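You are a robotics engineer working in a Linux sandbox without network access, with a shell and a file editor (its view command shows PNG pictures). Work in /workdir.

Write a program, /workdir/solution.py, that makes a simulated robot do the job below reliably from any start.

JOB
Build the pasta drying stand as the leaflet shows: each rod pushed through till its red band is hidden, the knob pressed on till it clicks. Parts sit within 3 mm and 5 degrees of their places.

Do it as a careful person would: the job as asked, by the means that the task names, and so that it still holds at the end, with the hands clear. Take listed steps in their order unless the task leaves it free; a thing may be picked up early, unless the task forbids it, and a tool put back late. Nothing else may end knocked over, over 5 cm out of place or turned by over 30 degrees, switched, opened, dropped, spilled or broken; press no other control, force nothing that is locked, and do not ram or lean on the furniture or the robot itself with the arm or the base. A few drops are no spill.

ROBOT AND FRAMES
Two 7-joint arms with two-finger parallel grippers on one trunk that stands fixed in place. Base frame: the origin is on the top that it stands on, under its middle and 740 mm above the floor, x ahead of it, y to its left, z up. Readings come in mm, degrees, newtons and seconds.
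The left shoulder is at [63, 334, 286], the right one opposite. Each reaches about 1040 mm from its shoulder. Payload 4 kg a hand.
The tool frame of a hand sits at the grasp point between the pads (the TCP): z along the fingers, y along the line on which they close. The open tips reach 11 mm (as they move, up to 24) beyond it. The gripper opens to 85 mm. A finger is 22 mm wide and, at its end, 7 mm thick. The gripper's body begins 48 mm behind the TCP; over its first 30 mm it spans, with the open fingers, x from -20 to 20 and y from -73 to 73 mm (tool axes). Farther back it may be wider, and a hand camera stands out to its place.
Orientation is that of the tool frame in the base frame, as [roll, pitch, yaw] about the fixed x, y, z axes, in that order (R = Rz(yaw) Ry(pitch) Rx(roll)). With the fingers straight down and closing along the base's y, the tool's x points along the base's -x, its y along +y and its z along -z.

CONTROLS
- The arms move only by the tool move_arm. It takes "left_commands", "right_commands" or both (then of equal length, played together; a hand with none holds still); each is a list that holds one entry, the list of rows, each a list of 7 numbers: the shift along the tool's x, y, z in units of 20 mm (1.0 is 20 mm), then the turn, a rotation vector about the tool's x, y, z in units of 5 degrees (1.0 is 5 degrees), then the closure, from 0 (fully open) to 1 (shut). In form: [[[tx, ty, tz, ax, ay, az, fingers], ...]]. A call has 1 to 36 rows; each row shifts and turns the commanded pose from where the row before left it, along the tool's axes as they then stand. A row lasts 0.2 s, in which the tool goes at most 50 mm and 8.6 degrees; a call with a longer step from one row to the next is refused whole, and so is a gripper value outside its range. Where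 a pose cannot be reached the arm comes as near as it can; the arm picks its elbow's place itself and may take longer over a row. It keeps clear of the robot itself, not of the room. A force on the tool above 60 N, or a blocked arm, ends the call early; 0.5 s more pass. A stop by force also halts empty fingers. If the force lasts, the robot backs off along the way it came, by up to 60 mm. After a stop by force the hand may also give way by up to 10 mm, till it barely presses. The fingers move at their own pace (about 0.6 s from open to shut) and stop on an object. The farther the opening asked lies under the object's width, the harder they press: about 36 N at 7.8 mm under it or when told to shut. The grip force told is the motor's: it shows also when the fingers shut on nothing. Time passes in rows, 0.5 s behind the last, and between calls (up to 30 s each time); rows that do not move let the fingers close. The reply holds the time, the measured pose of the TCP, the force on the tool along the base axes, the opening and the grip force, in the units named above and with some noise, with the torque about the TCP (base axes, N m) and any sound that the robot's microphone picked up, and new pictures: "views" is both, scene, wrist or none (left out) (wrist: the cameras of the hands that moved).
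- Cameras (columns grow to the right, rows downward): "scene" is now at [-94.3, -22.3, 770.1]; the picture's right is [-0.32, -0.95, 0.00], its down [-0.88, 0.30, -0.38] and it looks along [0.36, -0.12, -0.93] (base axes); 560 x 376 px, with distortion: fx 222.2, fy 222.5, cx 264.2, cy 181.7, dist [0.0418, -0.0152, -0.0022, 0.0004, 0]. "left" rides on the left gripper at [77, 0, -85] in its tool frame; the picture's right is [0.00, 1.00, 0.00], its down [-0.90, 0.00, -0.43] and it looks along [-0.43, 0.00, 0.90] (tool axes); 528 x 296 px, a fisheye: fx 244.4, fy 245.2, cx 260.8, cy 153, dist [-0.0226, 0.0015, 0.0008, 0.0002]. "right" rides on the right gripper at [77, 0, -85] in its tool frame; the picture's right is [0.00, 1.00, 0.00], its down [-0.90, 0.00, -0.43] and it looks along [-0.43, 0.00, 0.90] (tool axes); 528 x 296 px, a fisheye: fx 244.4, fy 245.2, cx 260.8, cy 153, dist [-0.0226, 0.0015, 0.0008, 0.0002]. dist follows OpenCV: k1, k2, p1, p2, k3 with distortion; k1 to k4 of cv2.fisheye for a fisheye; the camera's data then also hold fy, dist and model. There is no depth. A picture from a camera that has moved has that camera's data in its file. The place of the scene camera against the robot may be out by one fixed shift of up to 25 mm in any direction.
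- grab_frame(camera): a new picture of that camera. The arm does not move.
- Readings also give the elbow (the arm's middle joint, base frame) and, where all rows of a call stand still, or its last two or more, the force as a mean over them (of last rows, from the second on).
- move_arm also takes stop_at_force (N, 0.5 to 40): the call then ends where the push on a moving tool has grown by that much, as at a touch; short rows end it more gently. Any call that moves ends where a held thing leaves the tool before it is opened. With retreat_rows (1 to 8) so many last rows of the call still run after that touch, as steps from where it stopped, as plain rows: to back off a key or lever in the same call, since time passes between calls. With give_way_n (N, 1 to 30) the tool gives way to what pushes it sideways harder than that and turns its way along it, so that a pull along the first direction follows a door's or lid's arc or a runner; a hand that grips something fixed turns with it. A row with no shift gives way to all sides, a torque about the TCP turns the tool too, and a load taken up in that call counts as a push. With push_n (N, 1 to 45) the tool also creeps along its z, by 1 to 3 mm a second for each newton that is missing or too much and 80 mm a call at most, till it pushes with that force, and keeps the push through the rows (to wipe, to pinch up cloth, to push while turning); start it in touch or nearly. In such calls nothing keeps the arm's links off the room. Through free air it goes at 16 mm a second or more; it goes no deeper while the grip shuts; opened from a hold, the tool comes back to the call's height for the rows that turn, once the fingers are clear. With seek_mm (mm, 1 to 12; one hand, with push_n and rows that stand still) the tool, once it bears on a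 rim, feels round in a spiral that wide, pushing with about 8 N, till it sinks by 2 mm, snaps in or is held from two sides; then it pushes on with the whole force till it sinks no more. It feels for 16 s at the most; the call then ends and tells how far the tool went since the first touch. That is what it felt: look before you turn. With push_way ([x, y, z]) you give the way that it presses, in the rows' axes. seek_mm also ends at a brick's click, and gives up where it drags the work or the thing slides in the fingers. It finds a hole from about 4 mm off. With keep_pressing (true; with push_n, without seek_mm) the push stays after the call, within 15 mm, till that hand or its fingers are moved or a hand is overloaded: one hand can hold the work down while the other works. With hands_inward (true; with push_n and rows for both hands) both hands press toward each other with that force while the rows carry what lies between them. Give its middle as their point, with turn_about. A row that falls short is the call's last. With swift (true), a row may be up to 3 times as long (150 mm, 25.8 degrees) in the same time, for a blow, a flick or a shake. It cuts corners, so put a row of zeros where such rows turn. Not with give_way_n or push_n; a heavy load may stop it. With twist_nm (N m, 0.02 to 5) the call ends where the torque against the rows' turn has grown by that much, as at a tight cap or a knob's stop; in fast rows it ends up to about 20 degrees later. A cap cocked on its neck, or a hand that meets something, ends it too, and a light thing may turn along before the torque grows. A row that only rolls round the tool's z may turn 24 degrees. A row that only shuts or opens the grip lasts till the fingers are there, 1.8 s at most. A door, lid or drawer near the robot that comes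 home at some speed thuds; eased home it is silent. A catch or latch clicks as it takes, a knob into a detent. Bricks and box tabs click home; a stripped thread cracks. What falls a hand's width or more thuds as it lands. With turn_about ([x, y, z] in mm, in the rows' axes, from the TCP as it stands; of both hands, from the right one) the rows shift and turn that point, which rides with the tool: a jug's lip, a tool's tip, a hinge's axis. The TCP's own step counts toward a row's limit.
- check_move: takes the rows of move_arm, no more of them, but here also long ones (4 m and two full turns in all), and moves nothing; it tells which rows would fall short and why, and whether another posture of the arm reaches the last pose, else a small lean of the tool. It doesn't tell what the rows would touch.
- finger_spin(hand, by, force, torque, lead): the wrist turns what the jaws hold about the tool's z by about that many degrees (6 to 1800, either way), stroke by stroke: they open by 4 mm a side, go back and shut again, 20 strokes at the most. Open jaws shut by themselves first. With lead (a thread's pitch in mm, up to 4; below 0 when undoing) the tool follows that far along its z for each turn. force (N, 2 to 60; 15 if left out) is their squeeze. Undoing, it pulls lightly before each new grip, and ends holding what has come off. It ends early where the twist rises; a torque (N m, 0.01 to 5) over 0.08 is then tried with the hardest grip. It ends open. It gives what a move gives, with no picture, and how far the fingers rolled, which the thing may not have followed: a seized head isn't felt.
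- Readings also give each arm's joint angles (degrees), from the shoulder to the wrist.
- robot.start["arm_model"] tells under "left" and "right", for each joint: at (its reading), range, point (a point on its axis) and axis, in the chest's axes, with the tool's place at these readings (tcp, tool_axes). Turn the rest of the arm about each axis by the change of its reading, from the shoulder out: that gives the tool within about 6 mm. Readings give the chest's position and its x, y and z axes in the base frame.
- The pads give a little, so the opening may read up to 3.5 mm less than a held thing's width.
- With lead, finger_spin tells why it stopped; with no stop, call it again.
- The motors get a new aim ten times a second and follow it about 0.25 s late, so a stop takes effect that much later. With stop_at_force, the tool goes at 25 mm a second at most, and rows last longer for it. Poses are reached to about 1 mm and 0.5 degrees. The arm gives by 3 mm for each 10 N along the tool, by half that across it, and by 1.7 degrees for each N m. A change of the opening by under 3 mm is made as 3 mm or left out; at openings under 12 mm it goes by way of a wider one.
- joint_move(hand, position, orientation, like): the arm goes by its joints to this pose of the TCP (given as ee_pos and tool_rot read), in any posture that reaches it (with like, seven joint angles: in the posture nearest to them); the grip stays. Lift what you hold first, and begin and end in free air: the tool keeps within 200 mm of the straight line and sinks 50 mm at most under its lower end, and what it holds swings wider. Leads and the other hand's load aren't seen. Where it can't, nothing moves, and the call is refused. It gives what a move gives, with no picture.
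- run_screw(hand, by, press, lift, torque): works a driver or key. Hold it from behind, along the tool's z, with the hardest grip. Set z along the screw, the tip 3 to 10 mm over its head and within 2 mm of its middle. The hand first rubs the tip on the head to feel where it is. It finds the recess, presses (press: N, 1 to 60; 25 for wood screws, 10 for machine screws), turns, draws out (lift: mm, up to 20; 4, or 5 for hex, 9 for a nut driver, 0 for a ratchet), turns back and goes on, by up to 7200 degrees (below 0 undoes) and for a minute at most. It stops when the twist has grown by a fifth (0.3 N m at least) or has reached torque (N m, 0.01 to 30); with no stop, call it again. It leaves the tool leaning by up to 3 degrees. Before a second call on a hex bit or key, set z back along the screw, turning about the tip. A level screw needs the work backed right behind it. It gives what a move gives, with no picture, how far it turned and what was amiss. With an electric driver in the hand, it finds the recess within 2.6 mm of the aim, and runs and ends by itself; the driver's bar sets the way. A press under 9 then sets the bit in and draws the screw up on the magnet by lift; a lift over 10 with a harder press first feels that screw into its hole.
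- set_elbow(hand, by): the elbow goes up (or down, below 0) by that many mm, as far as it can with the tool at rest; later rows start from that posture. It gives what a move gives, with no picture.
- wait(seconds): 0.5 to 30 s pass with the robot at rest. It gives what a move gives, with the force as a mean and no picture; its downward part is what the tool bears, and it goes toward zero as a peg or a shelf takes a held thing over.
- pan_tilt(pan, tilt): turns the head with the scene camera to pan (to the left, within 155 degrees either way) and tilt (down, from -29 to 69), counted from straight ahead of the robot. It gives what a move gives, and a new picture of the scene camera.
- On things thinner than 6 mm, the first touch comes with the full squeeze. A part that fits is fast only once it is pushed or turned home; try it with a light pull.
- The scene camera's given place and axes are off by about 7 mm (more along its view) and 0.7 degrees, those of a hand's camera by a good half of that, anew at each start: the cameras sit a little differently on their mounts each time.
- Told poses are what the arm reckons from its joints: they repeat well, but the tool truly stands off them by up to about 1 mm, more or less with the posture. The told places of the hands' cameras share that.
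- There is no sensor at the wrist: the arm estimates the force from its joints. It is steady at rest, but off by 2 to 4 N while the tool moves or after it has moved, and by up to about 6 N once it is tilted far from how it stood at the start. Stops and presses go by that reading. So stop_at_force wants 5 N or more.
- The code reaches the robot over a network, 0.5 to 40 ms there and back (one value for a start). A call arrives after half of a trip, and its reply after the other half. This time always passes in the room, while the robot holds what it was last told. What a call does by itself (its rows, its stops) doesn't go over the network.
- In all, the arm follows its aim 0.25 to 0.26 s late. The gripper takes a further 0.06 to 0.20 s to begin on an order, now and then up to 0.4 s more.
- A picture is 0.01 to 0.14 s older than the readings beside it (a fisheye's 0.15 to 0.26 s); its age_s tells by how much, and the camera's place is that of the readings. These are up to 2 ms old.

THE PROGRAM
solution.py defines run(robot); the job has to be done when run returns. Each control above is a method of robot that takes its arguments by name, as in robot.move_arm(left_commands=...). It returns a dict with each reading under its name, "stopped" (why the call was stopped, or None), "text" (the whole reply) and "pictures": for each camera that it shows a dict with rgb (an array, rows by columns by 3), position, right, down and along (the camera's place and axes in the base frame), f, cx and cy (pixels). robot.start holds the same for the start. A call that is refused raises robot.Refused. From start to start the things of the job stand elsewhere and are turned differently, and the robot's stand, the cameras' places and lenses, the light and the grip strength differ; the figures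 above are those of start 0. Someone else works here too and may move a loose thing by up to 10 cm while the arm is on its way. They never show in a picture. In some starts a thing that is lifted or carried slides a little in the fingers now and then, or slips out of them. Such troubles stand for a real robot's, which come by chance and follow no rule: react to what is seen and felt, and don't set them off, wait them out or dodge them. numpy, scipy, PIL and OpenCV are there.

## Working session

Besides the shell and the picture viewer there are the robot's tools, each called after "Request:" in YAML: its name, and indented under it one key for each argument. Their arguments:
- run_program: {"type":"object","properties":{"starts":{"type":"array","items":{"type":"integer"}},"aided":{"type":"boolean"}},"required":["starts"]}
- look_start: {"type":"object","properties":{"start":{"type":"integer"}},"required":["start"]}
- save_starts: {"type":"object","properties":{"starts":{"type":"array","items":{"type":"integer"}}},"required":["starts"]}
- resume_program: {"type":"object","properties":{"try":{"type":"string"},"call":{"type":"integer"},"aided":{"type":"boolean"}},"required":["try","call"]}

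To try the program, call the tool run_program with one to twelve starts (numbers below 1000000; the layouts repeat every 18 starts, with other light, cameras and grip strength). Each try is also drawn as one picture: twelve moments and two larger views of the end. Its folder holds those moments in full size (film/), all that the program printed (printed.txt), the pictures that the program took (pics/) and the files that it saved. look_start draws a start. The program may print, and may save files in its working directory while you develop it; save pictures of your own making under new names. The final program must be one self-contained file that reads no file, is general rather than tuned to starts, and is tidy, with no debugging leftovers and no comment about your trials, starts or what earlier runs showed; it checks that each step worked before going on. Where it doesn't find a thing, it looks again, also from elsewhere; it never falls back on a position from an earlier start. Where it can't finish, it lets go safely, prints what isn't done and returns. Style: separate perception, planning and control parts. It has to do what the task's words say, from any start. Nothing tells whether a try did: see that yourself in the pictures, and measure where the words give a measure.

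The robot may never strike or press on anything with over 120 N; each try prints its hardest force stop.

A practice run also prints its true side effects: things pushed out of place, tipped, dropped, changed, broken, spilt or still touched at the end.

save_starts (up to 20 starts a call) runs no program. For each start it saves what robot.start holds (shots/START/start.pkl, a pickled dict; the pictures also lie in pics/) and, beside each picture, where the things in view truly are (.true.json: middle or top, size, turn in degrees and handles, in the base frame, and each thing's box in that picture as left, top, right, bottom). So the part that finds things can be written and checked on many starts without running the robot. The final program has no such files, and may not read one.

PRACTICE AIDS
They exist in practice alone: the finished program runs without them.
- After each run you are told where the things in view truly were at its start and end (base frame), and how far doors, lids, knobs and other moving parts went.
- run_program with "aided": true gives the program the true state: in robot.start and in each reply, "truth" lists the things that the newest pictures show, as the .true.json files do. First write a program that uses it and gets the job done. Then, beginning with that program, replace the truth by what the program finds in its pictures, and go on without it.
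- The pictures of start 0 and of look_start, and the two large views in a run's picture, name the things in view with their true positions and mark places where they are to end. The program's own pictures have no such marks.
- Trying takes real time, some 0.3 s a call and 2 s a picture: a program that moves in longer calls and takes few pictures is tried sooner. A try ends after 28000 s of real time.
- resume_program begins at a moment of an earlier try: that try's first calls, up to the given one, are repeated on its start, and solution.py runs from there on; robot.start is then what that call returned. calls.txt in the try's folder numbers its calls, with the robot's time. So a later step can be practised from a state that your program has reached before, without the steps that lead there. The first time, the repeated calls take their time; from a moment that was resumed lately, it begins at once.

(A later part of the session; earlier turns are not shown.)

```bash
cd /workdir && ls && wc -l src/* && cat mk.py && cat sm.py
```

```text
__pycache__
c1.py
cn.py
data.py
dev.py
ed.py
fake.py
lib0.py
m1.py
m2.py
meas.py
mk.py
mont.py
ov.py
pics
pk.py
runs
shots
sm.py
solution.py
src
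src_v1
src_v2
src_v3
start0
t1.py
t10.py
t11.py
t12.py
t13.py
t14.py
t2.py
t3.py
t4.py
t5.py
t6.py
t7.py
t8.py
t9.py
tmp
tr.py
tr2.py
v1.py
   117 src/a_head.py
   220 src/b_parts.py
   101 src/c1_view.py
   245 src/c2_fit.py
   323 src/c3_find.py
   101 src/d_kin.py
   197 src/e_space.py
   509 src/f_plan.py
   206 src/g_hand.py
   760 src/h_job.py
  2779 total
"""python3 mk.py final|dev : writes solution.py"""
import sys,glob,re,ast
src=''.join(open(f).read() for f in sorted(glob.glob('/workdir/src/*.py')))
out=[l for l in src.split('\n') if not re.match(r'\s*(debug(_\w+)?\(|self\.views = )',l) and not l.endswith('# dev')]
text=re.sub(r'\n{4,}','\n\n\n','\n'.join(out))
text=re.sub(r'([^\n])\n\n(# =====)',r'\1\n\n\n\2',text).replace('"""\n\n\nimport','"""\nimport')
ast.parse(text); assert 'debug' not in text
open('/workdir/tmp/final.py','w').write(text)
if sys.argv[1]=='final': open('/workdir/solution.py','w').write(text)
elif sys.argv[1]=='dev':
    import time
    # frozen copy, so that the sources may be edited while a batch runs
    d=open('/workdir/dev.py').read().replace("''.join(open(f).read() for f in sorted(glob.glob('/workdir/src/*.py')))",repr(src)).replace("open('/workdir/tmp/all.py','w').write(_src)","")
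    open('/workdir/solution.py','w').write(d); open('/workdir/tmp/all.py','w').write(src)
print(len(text.split('\n')),'lines; long:',[i+1 for i,l in enumerate(text.split('\n')) if len(l)>112])
import sys,glob,re,numpy as np
for d in sorted(glob.glob(f'runs/{sys.argv[1]}_start*')):
    t=open(d+'/log.txt').read().split('\n')
    print('##',d)
    for l in t:
        if l.startswith(('At step','While','Not done','LOST','  stop','  refused','Traceback','The robot','aside')) or 'HEARD' in l and 'snap' not in l: print('  ',l.replace('the force on the tool changed by as much as was asked; the commanded pose now lies on the row\'s line, as far along as the tool got','F')[:150])
    print('   sliver',' '.join(l.split()[1] for l in t if l.startswith(' sliver')),'| band',' '.join(l.split()[1] for l in t if l.startswith(' band')))
    if 0: print('   peep',[l.split()[1] for l in t if l.startswith(' peep')],'band',[l[6:] for l in t if l.startswith(' band') and l!=' band [0.0, 0.0]'])
```

```bash
cd /workdir && cat src/a_head.py src/b_parts.py src/c1_view.py src/c2_fit.py
```

```text
"""Builds the pasta drying stand with two arms.

The order is the leaflet's: lower foot bar, upper foot bar, post, the nine rods
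from the bottom up, knob.  Lengths are in mm and angles in degrees; a pose is a
4x4 matrix in the base frame.

Parts of this file:
  geometry    poses, and the shapes of the kit's parts
  perception  finding parts in pictures and fitting their outlines
  planning    kinematics, clearances, paths, grips and places
  control     moving the arms, and the steps of the job with their checks
"""
import collections
import contextlib
import copy
import functools
import itertools

import cv2
import numpy as np
from scipy import linalg, ndimage
from scipy.spatial.transform import Rotation


class Trouble(Exception):
    """A step did not work as planned."""


# =============================================================================
# Geometry
# =============================================================================

X, Y, Z = np.eye(3)


def unit(v):
    v = np.asarray(v, float)
    return v / (np.linalg.norm(v, axis=-1, keepdims=True) + 1e-12)


def heading(azimuth):
    """The level direction at this azimuth."""
    return np.array([np.cos(np.radians(azimuth)), np.sin(np.radians(azimuth)), 0.0])


def azimuth_of(v):
    return float(np.degrees(np.arctan2(v[1], v[0])))


def wrap(angle, period=360.0):
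    return (angle + period / 2) % period - period / 2


def rotation(vector):
    return Rotation.from_rotvec(np.radians(vector)).as_matrix()


def rotation_vector(matrix):
    return np.degrees(Rotation.from_matrix(matrix).as_rotvec())


def roll_pitch_yaw(matrix):
    roll = np.degrees(np.arctan2(matrix[2, 1], matrix[2, 2]))
    rest = matrix @ rotation(-roll * X)
    return [float(roll), *np.degrees(np.arctan2([-rest[2, 0], -rest[0, 1]], [rest[2, 2], rest[1, 1]])).tolist()]


def pose(position=(0, 0, 0), axes=None):
    result = np.eye(4)
    result[:3, 3] = position
    if axes is not None:
        result[:3, :3] = axes
    return result


def frame(position, z, x):
    """The pose with this z axis whose x axis is nearest to the given one."""
    z = unit(z)
    x = unit(x - z * np.dot(x, z))
    return pose(position, np.column_stack([x, np.cross(z, x), z]))


def inverse(T):
    return pose(-T[:3, :3].T @ T[:3, 3], T[:3, :3].T)


def apply(T, points):
    return np.asarray(points, float) @ T[:3, :3].T + T[:3, 3]


def shifted(T, offset):
    return pose(offset) @ T


def turned(T, vector, about):
    """The pose turned by a rotation vector (base axes) about a point."""
    return pose(about, rotation(vector)) @ pose(-np.asarray(about, float)) @ T


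def separation(A, B):
    """Distance and angle between two poses."""
    return (float(np.linalg.norm(A[:3, 3] - B[:3, 3])),
            float(np.linalg.norm(rotation_vector(A[:3, :3].T @ B[:3, :3]))))


def between(A, B, share):
    turn = rotation_vector(B[:3, :3] @ A[:3, :3].T)
    return pose(A[:3, 3] + share * (B[:3, 3] - A[:3, 3]), rotation(share * turn) @ A[:3, :3])


def segment_distances(points, starts, ends):
    """Distance of each point (rows) from each segment (columns)."""
    run = ends - starts
    offset = points[..., None, :] - starts
    share = np.clip((offset * run).sum(-1) / ((run * run).sum(-1) + 1e-9), 0, 1)
    return np.linalg.norm(offset - share[..., None] * run, axis=-1)



# =============================================================================
# Geometry: the parts of the kit
# =============================================================================
# An outline is an array with a row for each sample of a visible edge: its place,
# the edge's direction, the way out of the part, and the kind of edge.

KINDS = RIM, TIP, HOLLOW, BAND, BROWN = range(5)


def edge_rows(points, tangents, outward, kind):
    points = np.reshape(points, (-1, 3))
    return np.column_stack([points, np.broadcast_to(tangents, points.shape),
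                            np.broadcast_to(outward, points.shape), np.full(len(points), kind)])


def straight_edge(start, end, outward, kind=RIM, spacing=6.0):
    start, run = np.array(start, float), np.subtract(end, start)
    count = max(2, int(np.linalg.norm(run) / spacing))
    shares = (np.arange(count) + 0.7) / (count + 0.4)
    return edge_rows(start + shares[:, None] * run, unit(run), outward, kind)


def ring(count, phase=0.0):
    """Unit vectors round the z axis."""
    angles = np.radians(phase + np.arange(count) * 360 / count)
    return np.column_stack([np.cos(angles), np.sin(angles), np.zeros(count)])


def prism_outline(profile, half_width, eye, kind=RIM, spacing=6.0):
    """Silhouette of a profile (x, z, counter-clockwise) that is drawn out along y."""
    corners = np.insert(np.array(profile, float), 1, 0, axis=1)
    ends = np.roll(corners, -1, axis=0)
    normals = unit(np.cross(Y, ends - corners))
    facing = ((eye - corners) * normals).sum(1) > 0
    edges = []
    for i, (start, end) in enumerate(zip(corners, ends)):
        for side in (-Y, Y):
            if (eye @ side > half_width) != facing[i]:
                edges.append(straight_edge(start + half_width * side, end + half_width * side,
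                                           normals[i] + side, kind, spacing))
        if facing[i] != facing[i - 1] and np.cross(normals[i - 1], normals[i])[1] < 0:
            edges.append(straight_edge(start - half_width * Y, start + half_width * Y,
                                       normals[i] + normals[i - 1], kind, spacing / 1.5))
    return edges


def cylinder_outline(radius, low, high, eye, kind=RIM, spacing=6.0):
    spread = np.degrees(np.arccos(radius / max(np.hypot(*eye[:2]), radius)))
    sides = [heading(azimuth_of(eye) + way * spread) for way in (-1, 1)]
    return [straight_edge(radius * side + low * Z, radius * side + high * Z, side, kind, spacing)
            for side in sides]


def face_outline(radius, height, way, eye, kind=RIM):
    """The silhouette's share of a cylinder's end face, which looks along way * z."""
    radial = np.array([heading(azimuth_of(eye) + turn) for turn in range(-55, 56, 11)])
    if way * (eye[2] - height) > 0:
        radial = -radial
    return edge_rows(radius * radial + height * Z, np.cross(Z, radial), radial + way * Z, kind)


def ball_outline(radius, centre, eye, count, kind=RIM):
    line = eye - centre
    share = min(radius / np.linalg.norm(line), 1.0)
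    axes = frame(centre, line, Z + 0.01 * X)[:3, :3]
    radial = ring(count) @ axes.T
    points = centre + radius * (share * axes[:, 2] + np.sqrt(1 - share ** 2) * radial)
    return edge_rows(points, np.cross(axes[:, 2], radial), radial, kind)


class Part:
    """A part and its pose: in the base frame, or in the tool frame of the hand that holds it."""

    name = "part"
    middle = np.zeros(3)
    width = 0.0                 # between the fingers
    capsules = ()               # rows of start, end and radius that cover it

    def __init__(self, place):
        self.pose = place
        self.carrier = None     # the side of that hand
        self.rating = 0.0       # how well its outline fitted when it was found

    @property
    def centre(self):
        return apply(self.pose, self.middle)

    @property
    def lifted(self):
        """Whether it is off the table, where it may be in shade and before any background."""
        return bool(self.carrier) or self.centre[2] > 60

    def capsules_at(self, place):
        own = np.array(self.capsules, float)
        return np.column_stack([apply(place, own[:, :3]), apply(place, own[:, 3:6]), own[:, 6]])


class Bar(Part):
    """A foot bar: origin under its middle, x along it."""

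    LENGTH, WIDTH, HEIGHT = 260.0, 50.0, 30.0
    middle, width = 15.0 * Z, WIDTH
    capsules = [(-117, y, 15, 117, y, 15, 16) for y in (-10.5, 10.5)]

    def outline(self, eye):
        edges = prism_outline(self.profile, self.WIDTH / 2, eye)
        height, half = self.mortise
        if eye[2] > height:
            for across, along in ((X, Y), (-X, Y), (Y, X), (-Y, X)):
                centre, run = half * across + height * Z, 0.8 * half * along
                edges.append(straight_edge(centre - run, centre + run, -across, HOLLOW, 2.0))
        return np.vstack(edges)


class LowerBar(Bar):
    name = "lower foot bar"
    profile = [(-130, 0), (130, 0), (130, 20.3), (109.5, 30), (26, 30), (26, 15), (-26, 15),
               (-26, 30), (-109.5, 30), (-130, 20.3)]
    mortise = 15.0, np.array([12.3, 7.3, 0])


class UpperBar(Bar):
    name = "upper foot bar"
    profile = [(-130, 0), (-26, 0), (-26, 15), (26, 15), (26, 0), (130, 0), (130, 20.3),
               (109.5, 30), (-109.5, 30), (-130, 20.3)]
    mortise = 30.0, np.array([7.3, 12.3, 0])


class Feet(LowerBar):
    """Both foot bars, crossed; the origin and axes are the lower one's."""

    def outline(self, eye):
        arms = []
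        for axes in (np.eye(3), rotation(90 * Z)):
            rows = np.vstack(prism_outline(self.profile, self.WIDTH / 2, eye @ axes))
            rows = rows[np.abs(rows[:, 0]) > 50]
            arms.append(np.hstack([rows[:, i:i + 3] @ axes.T for i in (0, 3, 6)] + [rows[:, 9:]]))
        return np.vstack(arms)


class Post(Part):
    """The post: origin in its shoulder, z up it, x along the tenon's long side."""

    name = "post"
    RADIUS, LENGTH, TENON, PIN, BORE = 19.0, 300.0, 28.0, 15.0, 6.25
    middle, width = 143.5 * Z, 2 * RADIUS
    capsules = [(0, 0, 12, 0, 0, 288, 20), (0, 0, -17, 0, 0, 0, 13), (0, 0, 300, 0, 0, 310, 6)]
    holes = [frame((121.3 + 20 * i) * Z, heading(20 * i), Z) for i in range(9)]
    filled = 0                  # so many holes, from the bottom, have a rod in them

    def outline(self, eye):
        top = self.LENGTH
        edges = cylinder_outline(self.RADIUS, 3, top - 5, eye, spacing=5.0)
        edges += [face_outline(self.RADIUS, 0, -1, eye)]
        edges += cylinder_outline(5.0, top + 2, top + 10, eye, spacing=2.0)
        tenon = [(-11.2, -self.TENON), (11.2, -self.TENON), (12, -20), (12, -2), (-12, -2), (-12, -20)]
        tenon = np.vstack(prism_outline(tenon, 7.0, eye, TIP, 3.0))
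        tenon[:, 1] *= np.interp(tenon[:, 2], [-self.TENON, -20], [0.88, 1])
        edges.append(tenon[tenon[:, 2] < -3])
        around = ring(14)
        for hole, way in itertools.product(self.holes[self.filled:], (-1, 1)):
            axis, centre = way * hole[:3, 2], hole[:3, 3]
            if unit(eye - centre - self.RADIUS * axis) @ axis > 0.5:
                side = np.cross(Z, axis)
                radial = around[:, :1] * side + around[:, 1:2] * Z
                along = around[:, :1] * Z - around[:, 1:2] * side
                depth = np.sqrt(self.RADIUS ** 2 - (self.BORE * around[:, :1]) ** 2)
                along = along + axis * self.BORE * around[:, :1] * around[:, 1:2] / depth
                edges.append(edge_rows(centre + self.BORE * radial + depth * axis, along,
                                       -radial, HOLLOW))
        return np.vstack(edges)


class Rod(Part):
    """A drying rod: origin in its middle, z along it."""

    name = "rod"
    RADIUS, HALF, BAND, SLIVER = 6.0, 150.0, 18.8, 1.1
    width = 2 * RADIUS
    capsules = [(0, 0, -144, 0, 0, 144, 6)]

    def outline(self, eye):
        edges = []
        front = np.array([heading(azimuth_of(eye) + turn) for turn in range(-36, 37, 18)])
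        for way in (-1, 1):
            edges += cylinder_outline(self.RADIUS, way * 22, way * 143, eye)
            edges.append(edge_rows(self.RADIUS * front + way * self.BAND * Z, np.cross(Z, front),
                                   -way * Z, BAND))
            end_on = abs(unit(eye - way * self.HALF * Z)[2]) > 0.82
            radius, height = (self.RADIUS, self.HALF - 3.5) if end_on else (3.6, self.HALF)
            edges.append(face_outline(radius, way * height, way, eye, TIP)[2:-2])
        return np.vstack(edges)


class Knob(Part):
    """The knob: origin in the middle of its ball, z from the socket to the top."""

    name = "knob"
    RADIUS, NECK, DEPTH, SOCKET = 17.0, 12.5, 25.0, 5.3
    width = 2 * RADIUS
    capsules = [(0, 0, 0, 0, 0, 0, 17), (0, 0, -15, 0, 0, -15, 14)]

    def outline(self, eye):
        ball = ball_outline(self.RADIUS, np.zeros(3), eye, 36, BROWN)
        neck = np.vstack([*cylinder_outline(self.NECK, -self.DEPTH, -12, eye, BROWN, 2.0),
                          face_outline(self.NECK, -self.DEPTH, -1, eye, BROWN)])
        stem = np.linspace(-self.DEPTH + 4, -10, 4)[:, None] * Z

        def sight_gaps(rows, centres):
            rays = unit(rows[:, None, :3] - eye)
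            return np.linalg.norm(np.cross(centres - eye, rays), axis=-1).min(1)

        edges = [ball[sight_gaps(ball, stem) > self.NECK + 1.5],
                 neck[sight_gaps(neck, np.zeros((1, 3))) > self.RADIUS + 0.7]]
        if unit(eye + self.DEPTH * Z)[2] < -0.5:
            radial = ring(12)
            edges.append(edge_rows(self.SOCKET * radial - self.DEPTH * Z, np.cross(Z, radial), -radial, BROWN))
        return np.vstack(edges)


# =============================================================================
# Perception: pictures
# =============================================================================

FAR = 5000.0


class Camera:
    """What has been learnt about a hand's camera."""

    UNKNOWN = np.diag(np.array([4.0, 4.0, 7.0, 0.4, 0.4, 0.4]) ** -2)

    def __init__(self, side):
        self.side = side
        self.mount = np.eye(4)              # where it truly sits, from its told place
        self.certainty = self.UNKNOWN
        self.tint = np.array([-0.17, -0.27])    # the table's log(R/G) and log(B/G)


def ramp(value, zero, one):
    return np.clip((value - zero) / (one - zero), 0, 1)


class View:
    """A picture from a hand's fisheye camera.

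    tools holds both hands' poses at that time, and screens are spheres that cover the robot.
    """

    def __init__(self, picture, camera, tools, screens):
        self.rgb = np.asarray(picture["rgb"], np.float32)
        self.camera, self.tools = camera, tools
        self.told = frame(picture["position"], picture["along"], np.array(picture["right"]))
        self.focal = np.array([picture["f"], picture["fy"]])
        self.centre = np.array([picture["cx"], picture["cy"]])
        self.lens = np.r_[1.0, picture["dist"][:4]]
        self.depth = self.free_depth(screens)
        self.clear = np.float32(self.depth == FAR)
        self.table, self.wood, self.warm, self.brown, self.red = self.materials()

    @property
    def pose(self):
        return self.told @ self.camera.mount

    @property
    def eye(self):
        return self.pose[:3, 3]

    def pixels(self, local):
        """Pixels of points that are given in the camera's frame."""
        off_axis = np.hypot(local[..., 0], local[..., 1]) + 1e-9
        angle = np.arctan2(off_axis, local[..., 2])
        bent = angle * np.polynomial.polynomial.polyval(np.minimum(angle, 1.6) ** 2, self.lens)
        return local[..., :2] * (bent / off_axis)[..., None] * self.focal + self.centre
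< truncated lines 394-408 >
...elf.rgb.shape[:2], FAR, np.float32)
        centres = apply(inverse(self.pose), screens[:, :3])
        distances = np.linalg.norm(centres, axis=1)
        for i in np.argsort(screens[:, 3] - distances):
            if distances[i] > screens[i, 3] + 12 and centres[i, 2] > 0:
                rim = ball_outline(screens[i, 3], centres[i], np.zeros(3), 14)[:, :3]
                cv2.fillPoly(depth, [self.pixels(rim).round().astype(np.int32)],
                             distances[i] - screens[i, 3])
        depth[off_centre > 1.03 * self.focal[0]] = 0
        depth[:3], depth[-3:], depth[:, :3], depth[:, -3:] = 0, 0, 0, 0
        return depth

    def materials(self):
        """How much each pixel looks like the table, lit pale wood, any wood, brown wood and red paint."""
        logs = np.log(self.rgb + 4)
        hues = logs[..., [0, 2]] - logs[..., [1]]
        bright = self.rgb[..., 1]
        green = (hues[..., 0] < self.camera.tint[0] + 0.09) & (hues[..., 1] < -0.12) & (bright > 55)
        if green.mean() > 0.12:
            self.camera.tint = np.median(hues[green], axis=0)
        r, b = np.moveaxis(hues - self.camera.tint, -1, 0).astype(np.float32)
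        blown = ramp(bright, 235, 250)
        table = ramp(r, 0.14, 0.07) * ramp(b, 0.2, 0.12) * ramp(bright, 14, 24) * (1 - blown)
        wood = (np.maximum(ramp(r, 0.08, 0.16), blown) * ramp(r + 0.5 * b, 0.46, 0.38)
                * ramp(self.rgb[..., 0], 60, 100))
        warm = np.maximum(ramp(r, 0.08, 0.16) * ramp(r + 1.5 * b, 0.62, 0.45) * ramp(self.rgb[..., 0], 25, 45),
                          wood)
        brown = (ramp(r, 0.36, 0.46) * ramp(r, 0.95, 0.8) * ramp(b, 0.06, -0.02)
                 * ramp(bright, 175, 145))
        red = ramp(r + 2 * np.minimum(b, 0.1), 0.55, 0.75) * ramp(self.rgb[..., 0], 50, 80)
        return [np.float32(image) for image in (table, wood, warm, brown, red)]


# =============================================================================
# Perception: fitting outlines
# =============================================================================

# How far a pose may be from its first guess, as shifts (mm) and turns (degrees).
FLAT = np.array([10, 10, 0.1, 0.05, 0.05, 6])
LYING = np.array([10, 10, 4, 2.5, 2.5, 6])
ROLLING = np.array([10, 10, 4, 20, 20, 8])
SEATED = np.array([3, 3, 0.3, 0.4, 0.4, 1.5])
GRIPPED = np.array([4, 0.7, 4, 0.7, 4, 0.7])            # tool axes
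ARM_ERROR = np.array([0.5, 0.5, 0.5, 0.1, 0.1, 0.1])

# For each kind of edge, the mix of red, green and blue that drops on the way out.
EDGE_MIX = np.array([[0.8, 0.2, 0], [0.8, 0.2, 0], [0.6, 0.4, 0], [0, 1, 0], [1.6, -1.6, 0]])
CONTRAST = np.array([[0.25, 0.25, 0.25], [1.2, -1.2, 0], [0.4, 0.4, -0.8]]).T     # of any edge


def nudge(change, pivot=np.zeros(3)):
    """The small motion with this shift and this turn about the pivot."""
    return shifted(turned(np.eye(4), change[3:6], pivot), change[:3])


def hidden(points, capsules):
    """Which points a camera at the origin cannot see behind these capsules."""
    result = np.zeros(len(points), bool)
    for capsule in capsules:
        start, run, radius = capsule[:3], capsule[3:6] - capsule[:3], capsule[6]
        rays = unit(points)
        across = run - (rays @ run)[:, None] * rays
        share = np.clip(-(across @ start) / ((across * across).sum(1) + 1e-9), 0, 1)
        nearest = start + share[:, None] * run
        depth = (nearest * rays).sum(1)
        gap = np.linalg.norm(nearest - depth[:, None] * rays, axis=1)
        entry = depth - np.sqrt(np.maximum(radius ** 2 - gap ** 2, 0))
        result |= (gap < radius + 0.5) & (depth > 0) & (entry < np.linalg.norm(points, axis=1) - 3)
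    return result


class Match:
    """A part's outline in one view, and the edges found near it."""

    def __init__(self, view, part, local_pose, reach, blinds):
        """The part's pose and the capsules that may hide it are in the camera's frame."""
        self.view, self.part = view, part
        rows = part.outline(inverse(local_pose)[:3, 3])
        local = apply(local_pose, rows[:, :3])
        pixels = view.pixels(local)
        shown = view.sample(view.depth, pixels, cv2.INTER_NEAREST) > np.linalg.norm(local, axis=1)
        shown &= ~hidden(local, blinds)
        rows, local, pixels = rows[shown], local[shown], pixels[shown]
        self.points, self.kinds = rows[:, :3], rows[:, 9].astype(int)
        along = unit(view.pixels(local + 0.1 * rows[:, 3:6] @ local_pose[:3, :3].T) - pixels)
        outward = view.pixels(local + 0.1 * rows[:, 6:9] @ local_pose[:3, :3].T) - pixels
        normals = along[:, ::-1] * [1, -1]
        self.normals = normals * np.sign((normals * outward).sum(1))[:, None]
        self.edges, self.found = pixels, np.zeros(len(rows), bool)
        if len(rows):
            self.search(pixels, along, np.linalg.norm(local, axis=1), reach)

    def search(self, pixels, along, distances, reach):
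        """Looks across the outline for edges, up to reach mm to either side."""
        view, step = self.view, 0.4
        radii = np.clip(reach * view.focal[0] / distances, 1.8, 22)
        count = int(radii.max() / step) + 6
        offsets = np.arange(-count, count + 1) * step
        lines = pixels[:, None] + offsets[:, None] * self.normals[:, None]
        colours = sum(view.sample(view.rgb, lines + k * along[:, None]) for k in (-0.8, 0, 0.8)) / 3
        slopes = -ndimage.gaussian_filter1d(colours, 0.55 / step, axis=1, order=1) / step
        drop = np.einsum("nsc,nc->ns", slopes, EDGE_MIX[self.kinds])

        def inside(image):
            return np.roll(view.sample(image, lines), 5, axis=1)

        def outside(image):
            return np.roll(view.sample(image, lines), -5, axis=1)

        kinds, wood, table = self.kinds[:, None], view.wood, outside(view.table)
        if self.part.lifted:
            kinds, wood = np.where(kinds == BROWN, RIM, kinds), view.warm
            drop = np.where(kinds <= TIP, np.linalg.norm(slopes @ CONTRAST, axis=-1), drop)
        rim = inside(wood) * np.maximum(1 - (0.6 if self.part.lifted else 0.85) * outside(wood), table)
        fitting = (outside(view.depth) > distances[:, None]) * np.choose(kinds, [
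            rim, rim, inside(wood) * (1 - 0.5 * table), inside(wood) * outside(view.red), inside(view.brown)])
        peaks = (drop >= np.roll(drop, 1, axis=1)) & (drop > np.roll(drop, -1, axis=1))
        scores = (peaks * (np.abs(offsets) <= radii[:, None]) * fitting * np.minimum(drop, 45)
                  / (1 + (offsets / radii[:, None]) ** 2))
        rows, best = np.arange(len(pixels)), scores.argmax(1).clip(1, 2 * count - 1)
        before, top, after = (drop[rows, best + k] for k in (-1, 0, 1))
        fine = np.clip(0.5 * (before - after) / np.minimum(before - 2 * top + after, -1e-6), -1, 1)
        self.edges = pixels + (offsets[best] + step * fine)[:, None] * self.normals
        self.found = scores[rows, best] > 4.5

    def misses(self, local_pose):
        """How many pixels each sample lies outside its edge, its place, and the gradient there."""
        local = apply(local_pose, self.points)
        reach = [(self.view.pixels(local + shift) * self.normals).sum(1)
                 for shift in (0, 0.01 * X, 0.01 * Y, 0.01 * Z)]
        gradient = (np.array(reach[1:]) - reach[0]).T / 0.01
        return reach[0] - (self.edges * self.normals).sum(1), local, gradient


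class Fit:
    """Moves parts until their outlines lie on the edges in some views.

    slack tells for each part how uncertain its pose is.  The arm's error in each view and
    the cameras' mounts are estimated along with them.  With calibrate above 0 the mounts are
    kept, and later fits take their variance to be so many times what was found here.
    among are the parts that may hide others.
    """

    def __init__(self, slack, views, reach=6.0, calibrate=0, among=()):
        self.parts, self.views = list(slack), list(views)
        self.cameras = list(dict.fromkeys(view.camera for view in self.views))
        blocks = [np.diag(np.asarray(slack[part], float) ** -2) for part in self.parts]
        blocks += [np.diag(np.r_[ARM_ERROR, 0.2] ** -2) for _ in self.views]
        blocks += [camera.certainty for camera in self.cameras]
        ends = np.cumsum([len(block) for block in blocks])
        self.slots = {owner: slice(end - len(block), end) for owner, end, block
                      in zip(self.parts + self.views + self.cameras, ends, blocks)}
        self.prior = linalg.block_diag(*blocks)
        self.change = np.zeros(ends[-1])
        for radius in np.geomspace(reach, 0.6, 4 if reach < 8 else 7):
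            self.matches = [Match(view, part, self.local_pose(view, part), radius,
                                  self.blinds(view, [other for other in among if other is not part]))
                            for view, part in itertools.product(self.views, self.parts)]
            self.settle(radius)
        self.support = {part: self.agreement(part) for part in self.parts}
        self.covariance = np.linalg.inv(self.information)
        for part in self.parts:
            part.pose = self.moved(part)
        if calibrate:
            for camera in self.cameras:
                slot = self.slots[camera]
                camera.mount = camera.mount @ nudge(self.change[slot])
                camera.certainty = np.linalg.inv(calibrate * self.covariance[slot, slot])

    def pivot(self, part):
        return np.zeros(3) if part.carrier else part.centre

    def moved(self, part):
        return nudge(self.change[self.slots[part]], self.pivot(part)) @ part.pose

    def base_in_camera(self, view, part):
        """The frame that the part's pose is given in, as the camera sees it."""
        camera = view.pose @ nudge(self.change[self.slots[view.camera]])
        if part.carrier != view.camera.side:
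            camera = camera @ nudge(self.change[self.slots[view]])
        return inverse(camera) @ view.tools[part.carrier] if part.carrier else inverse(camera)

    def local_pose(self, view, part):
        return self.base_in_camera(view, part) @ self.moved(part)

    def blinds(self, view, parts):
        """The capsules of these parts in a camera's frame."""
        return [capsule for part in parts for capsule in part.capsules_at(
            self.local_pose(view, part) if part in self.slots else self.base_in_camera(view, part) @ part.pose)]

    def linearise(self, match):
        """The misses of a match's edges and their derivatives."""
        view, part = match.view, match.part
        misses, local, gradient = (a[match.found] for a in match.misses(self.local_pose(view, part)))
        base = self.base_in_camera(view, part)
        lever = local - apply(base, self.pivot(part) + self.change[self.slots[part]][:3])
        by_camera = -np.hstack([gradient, np.radians(np.cross(local, gradient))])
        J = np.zeros((len(misses), len(self.change)))
        J[:, self.slots[part]] = np.hstack([gradient @ base[:3, :3],
                                            np.radians(np.cross(lever, gradient)) @ base[:3, :3]])
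        J[:, self.slots[view.camera]] = by_camera
        J[:, self.slots[view]] = np.column_stack([by_camera * (part.carrier != view.camera.side),
                                                  np.ones(len(misses))])
        return misses + self.change[self.slots[view]][6], J

    def settle(self, radius):
        misses, J = (np.concatenate(a) for a in zip(*map(self.linearise, self.matches)))
        step = np.zeros(len(self.change))
        for scale in np.geomspace(1 + 1.5 * radius, 0.25 + 0.3 * radius, 8):
            weights = 4 / (1 + ((misses + J @ step) / scale) ** 2) ** 1.5
            self.information = J.T @ (J * weights[:, None]) + self.prior
            step = -np.linalg.solve(self.information,
                                    J.T @ (weights * misses) + self.prior @ self.change)
        self.change += step

    def agreement(self, part):
        """For each kind of edge, how many samples are in view and how many lie on an edge."""
        counts = np.zeros((len(KINDS), 2))
        for match in self.matches:
            if match.part is part:
                good = np.abs(self.linearise(match)[0]) < 0.9
                counts[:, 0] += np.bincount(match.kinds, minlength=len(KINDS))
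                counts[:, 1] += np.bincount(match.kinds[match.found][good], minlength=len(KINDS))
        return counts

    def share(self, part, *kinds):
        """The share of a part's visible outline that lies on edges; low if little is visible."""
        shown, good = self.support[part][list(kinds) or slice(None)].sum(0)
        return good / (shown + 3)


def try_pivots(part, views, angles):
    """Turns a carried part about the line on which the fingers close, to where it fits best."""
    def score(guess):
        local = [inverse(view.pose) @ view.tools[part.carrier] @ guess for view in views]
        return sum(Match(view, part, place, 2.0, ()).found.sum() for view, place in zip(views, local))

    guesses = [turned(part.pose, angle * Y, 10 * Z) for angle in angles]
    scores = ndimage.gaussian_filter1d(np.array([score(guess) for guess in guesses], float), 0.7)
    best = np.argmax(scores * (1 - 0.008 * np.abs(angles)))
    part.pose = guesses[best]
    debug("pivot", angles[best], scores[best])


def band_showing(view, seat, outward):
    """How long the red is on the half of a rod that points outward from its seat, or None if unseen.

    The post is round, so a sliver of about Rod.SLIVER shows from the side when the rod is centred.
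    """
    step = 0.25
    reaches = np.arange(12, 75, step)
    front = unit(view.eye - seat - outward * ((view.eye - seat) @ outward))
    lengths = []
    for roll in (-24, -12, 0, 12, 24):
        surface = Rod.RADIUS * rotation(roll * outward) @ front
        local = apply(inverse(view.pose), seat + surface + reaches[:, None] * outward)
        pixels = view.pixels(local)
        shown = view.sample(view.depth, pixels, cv2.INTER_NEAREST) > np.linalg.norm(local, axis=1)
        red, green, _ = view.sample(view.rgb, pixels).T
        yellowness = green / (red + 1)
        wood = np.percentile(yellowness, 65)
        if shown[reaches < 40].all() and 0.4 < wood < 1.02 and np.median(red) > 25:
            paint = ramp(yellowness, 0.93 * wood, 0.55 * wood) * shown
            patches, _ = ndimage.label(paint > 0)
            amounts = np.bincount(patches, paint)[patches[reaches < 24]]
            lengths.append(step * amounts.max())
    return float(np.median(lengths)) if len(lengths) > 2 else None


def rod_offsets(rods):
    """How far each rod of the stand sits along its z from the line where they all cross."""
    centres = np.array([rod.centre for rod in rods])
    along = np.array([unit(rod.pose[:3, 2] * [1, 1, 0]) for rod in rods])
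    across = np.cross(Z, along)
    crossing = np.linalg.lstsq(across, (across * centres).sum(1), rcond=1e-3)[0]
    return ((centres - crossing) * along).sum(1)
```

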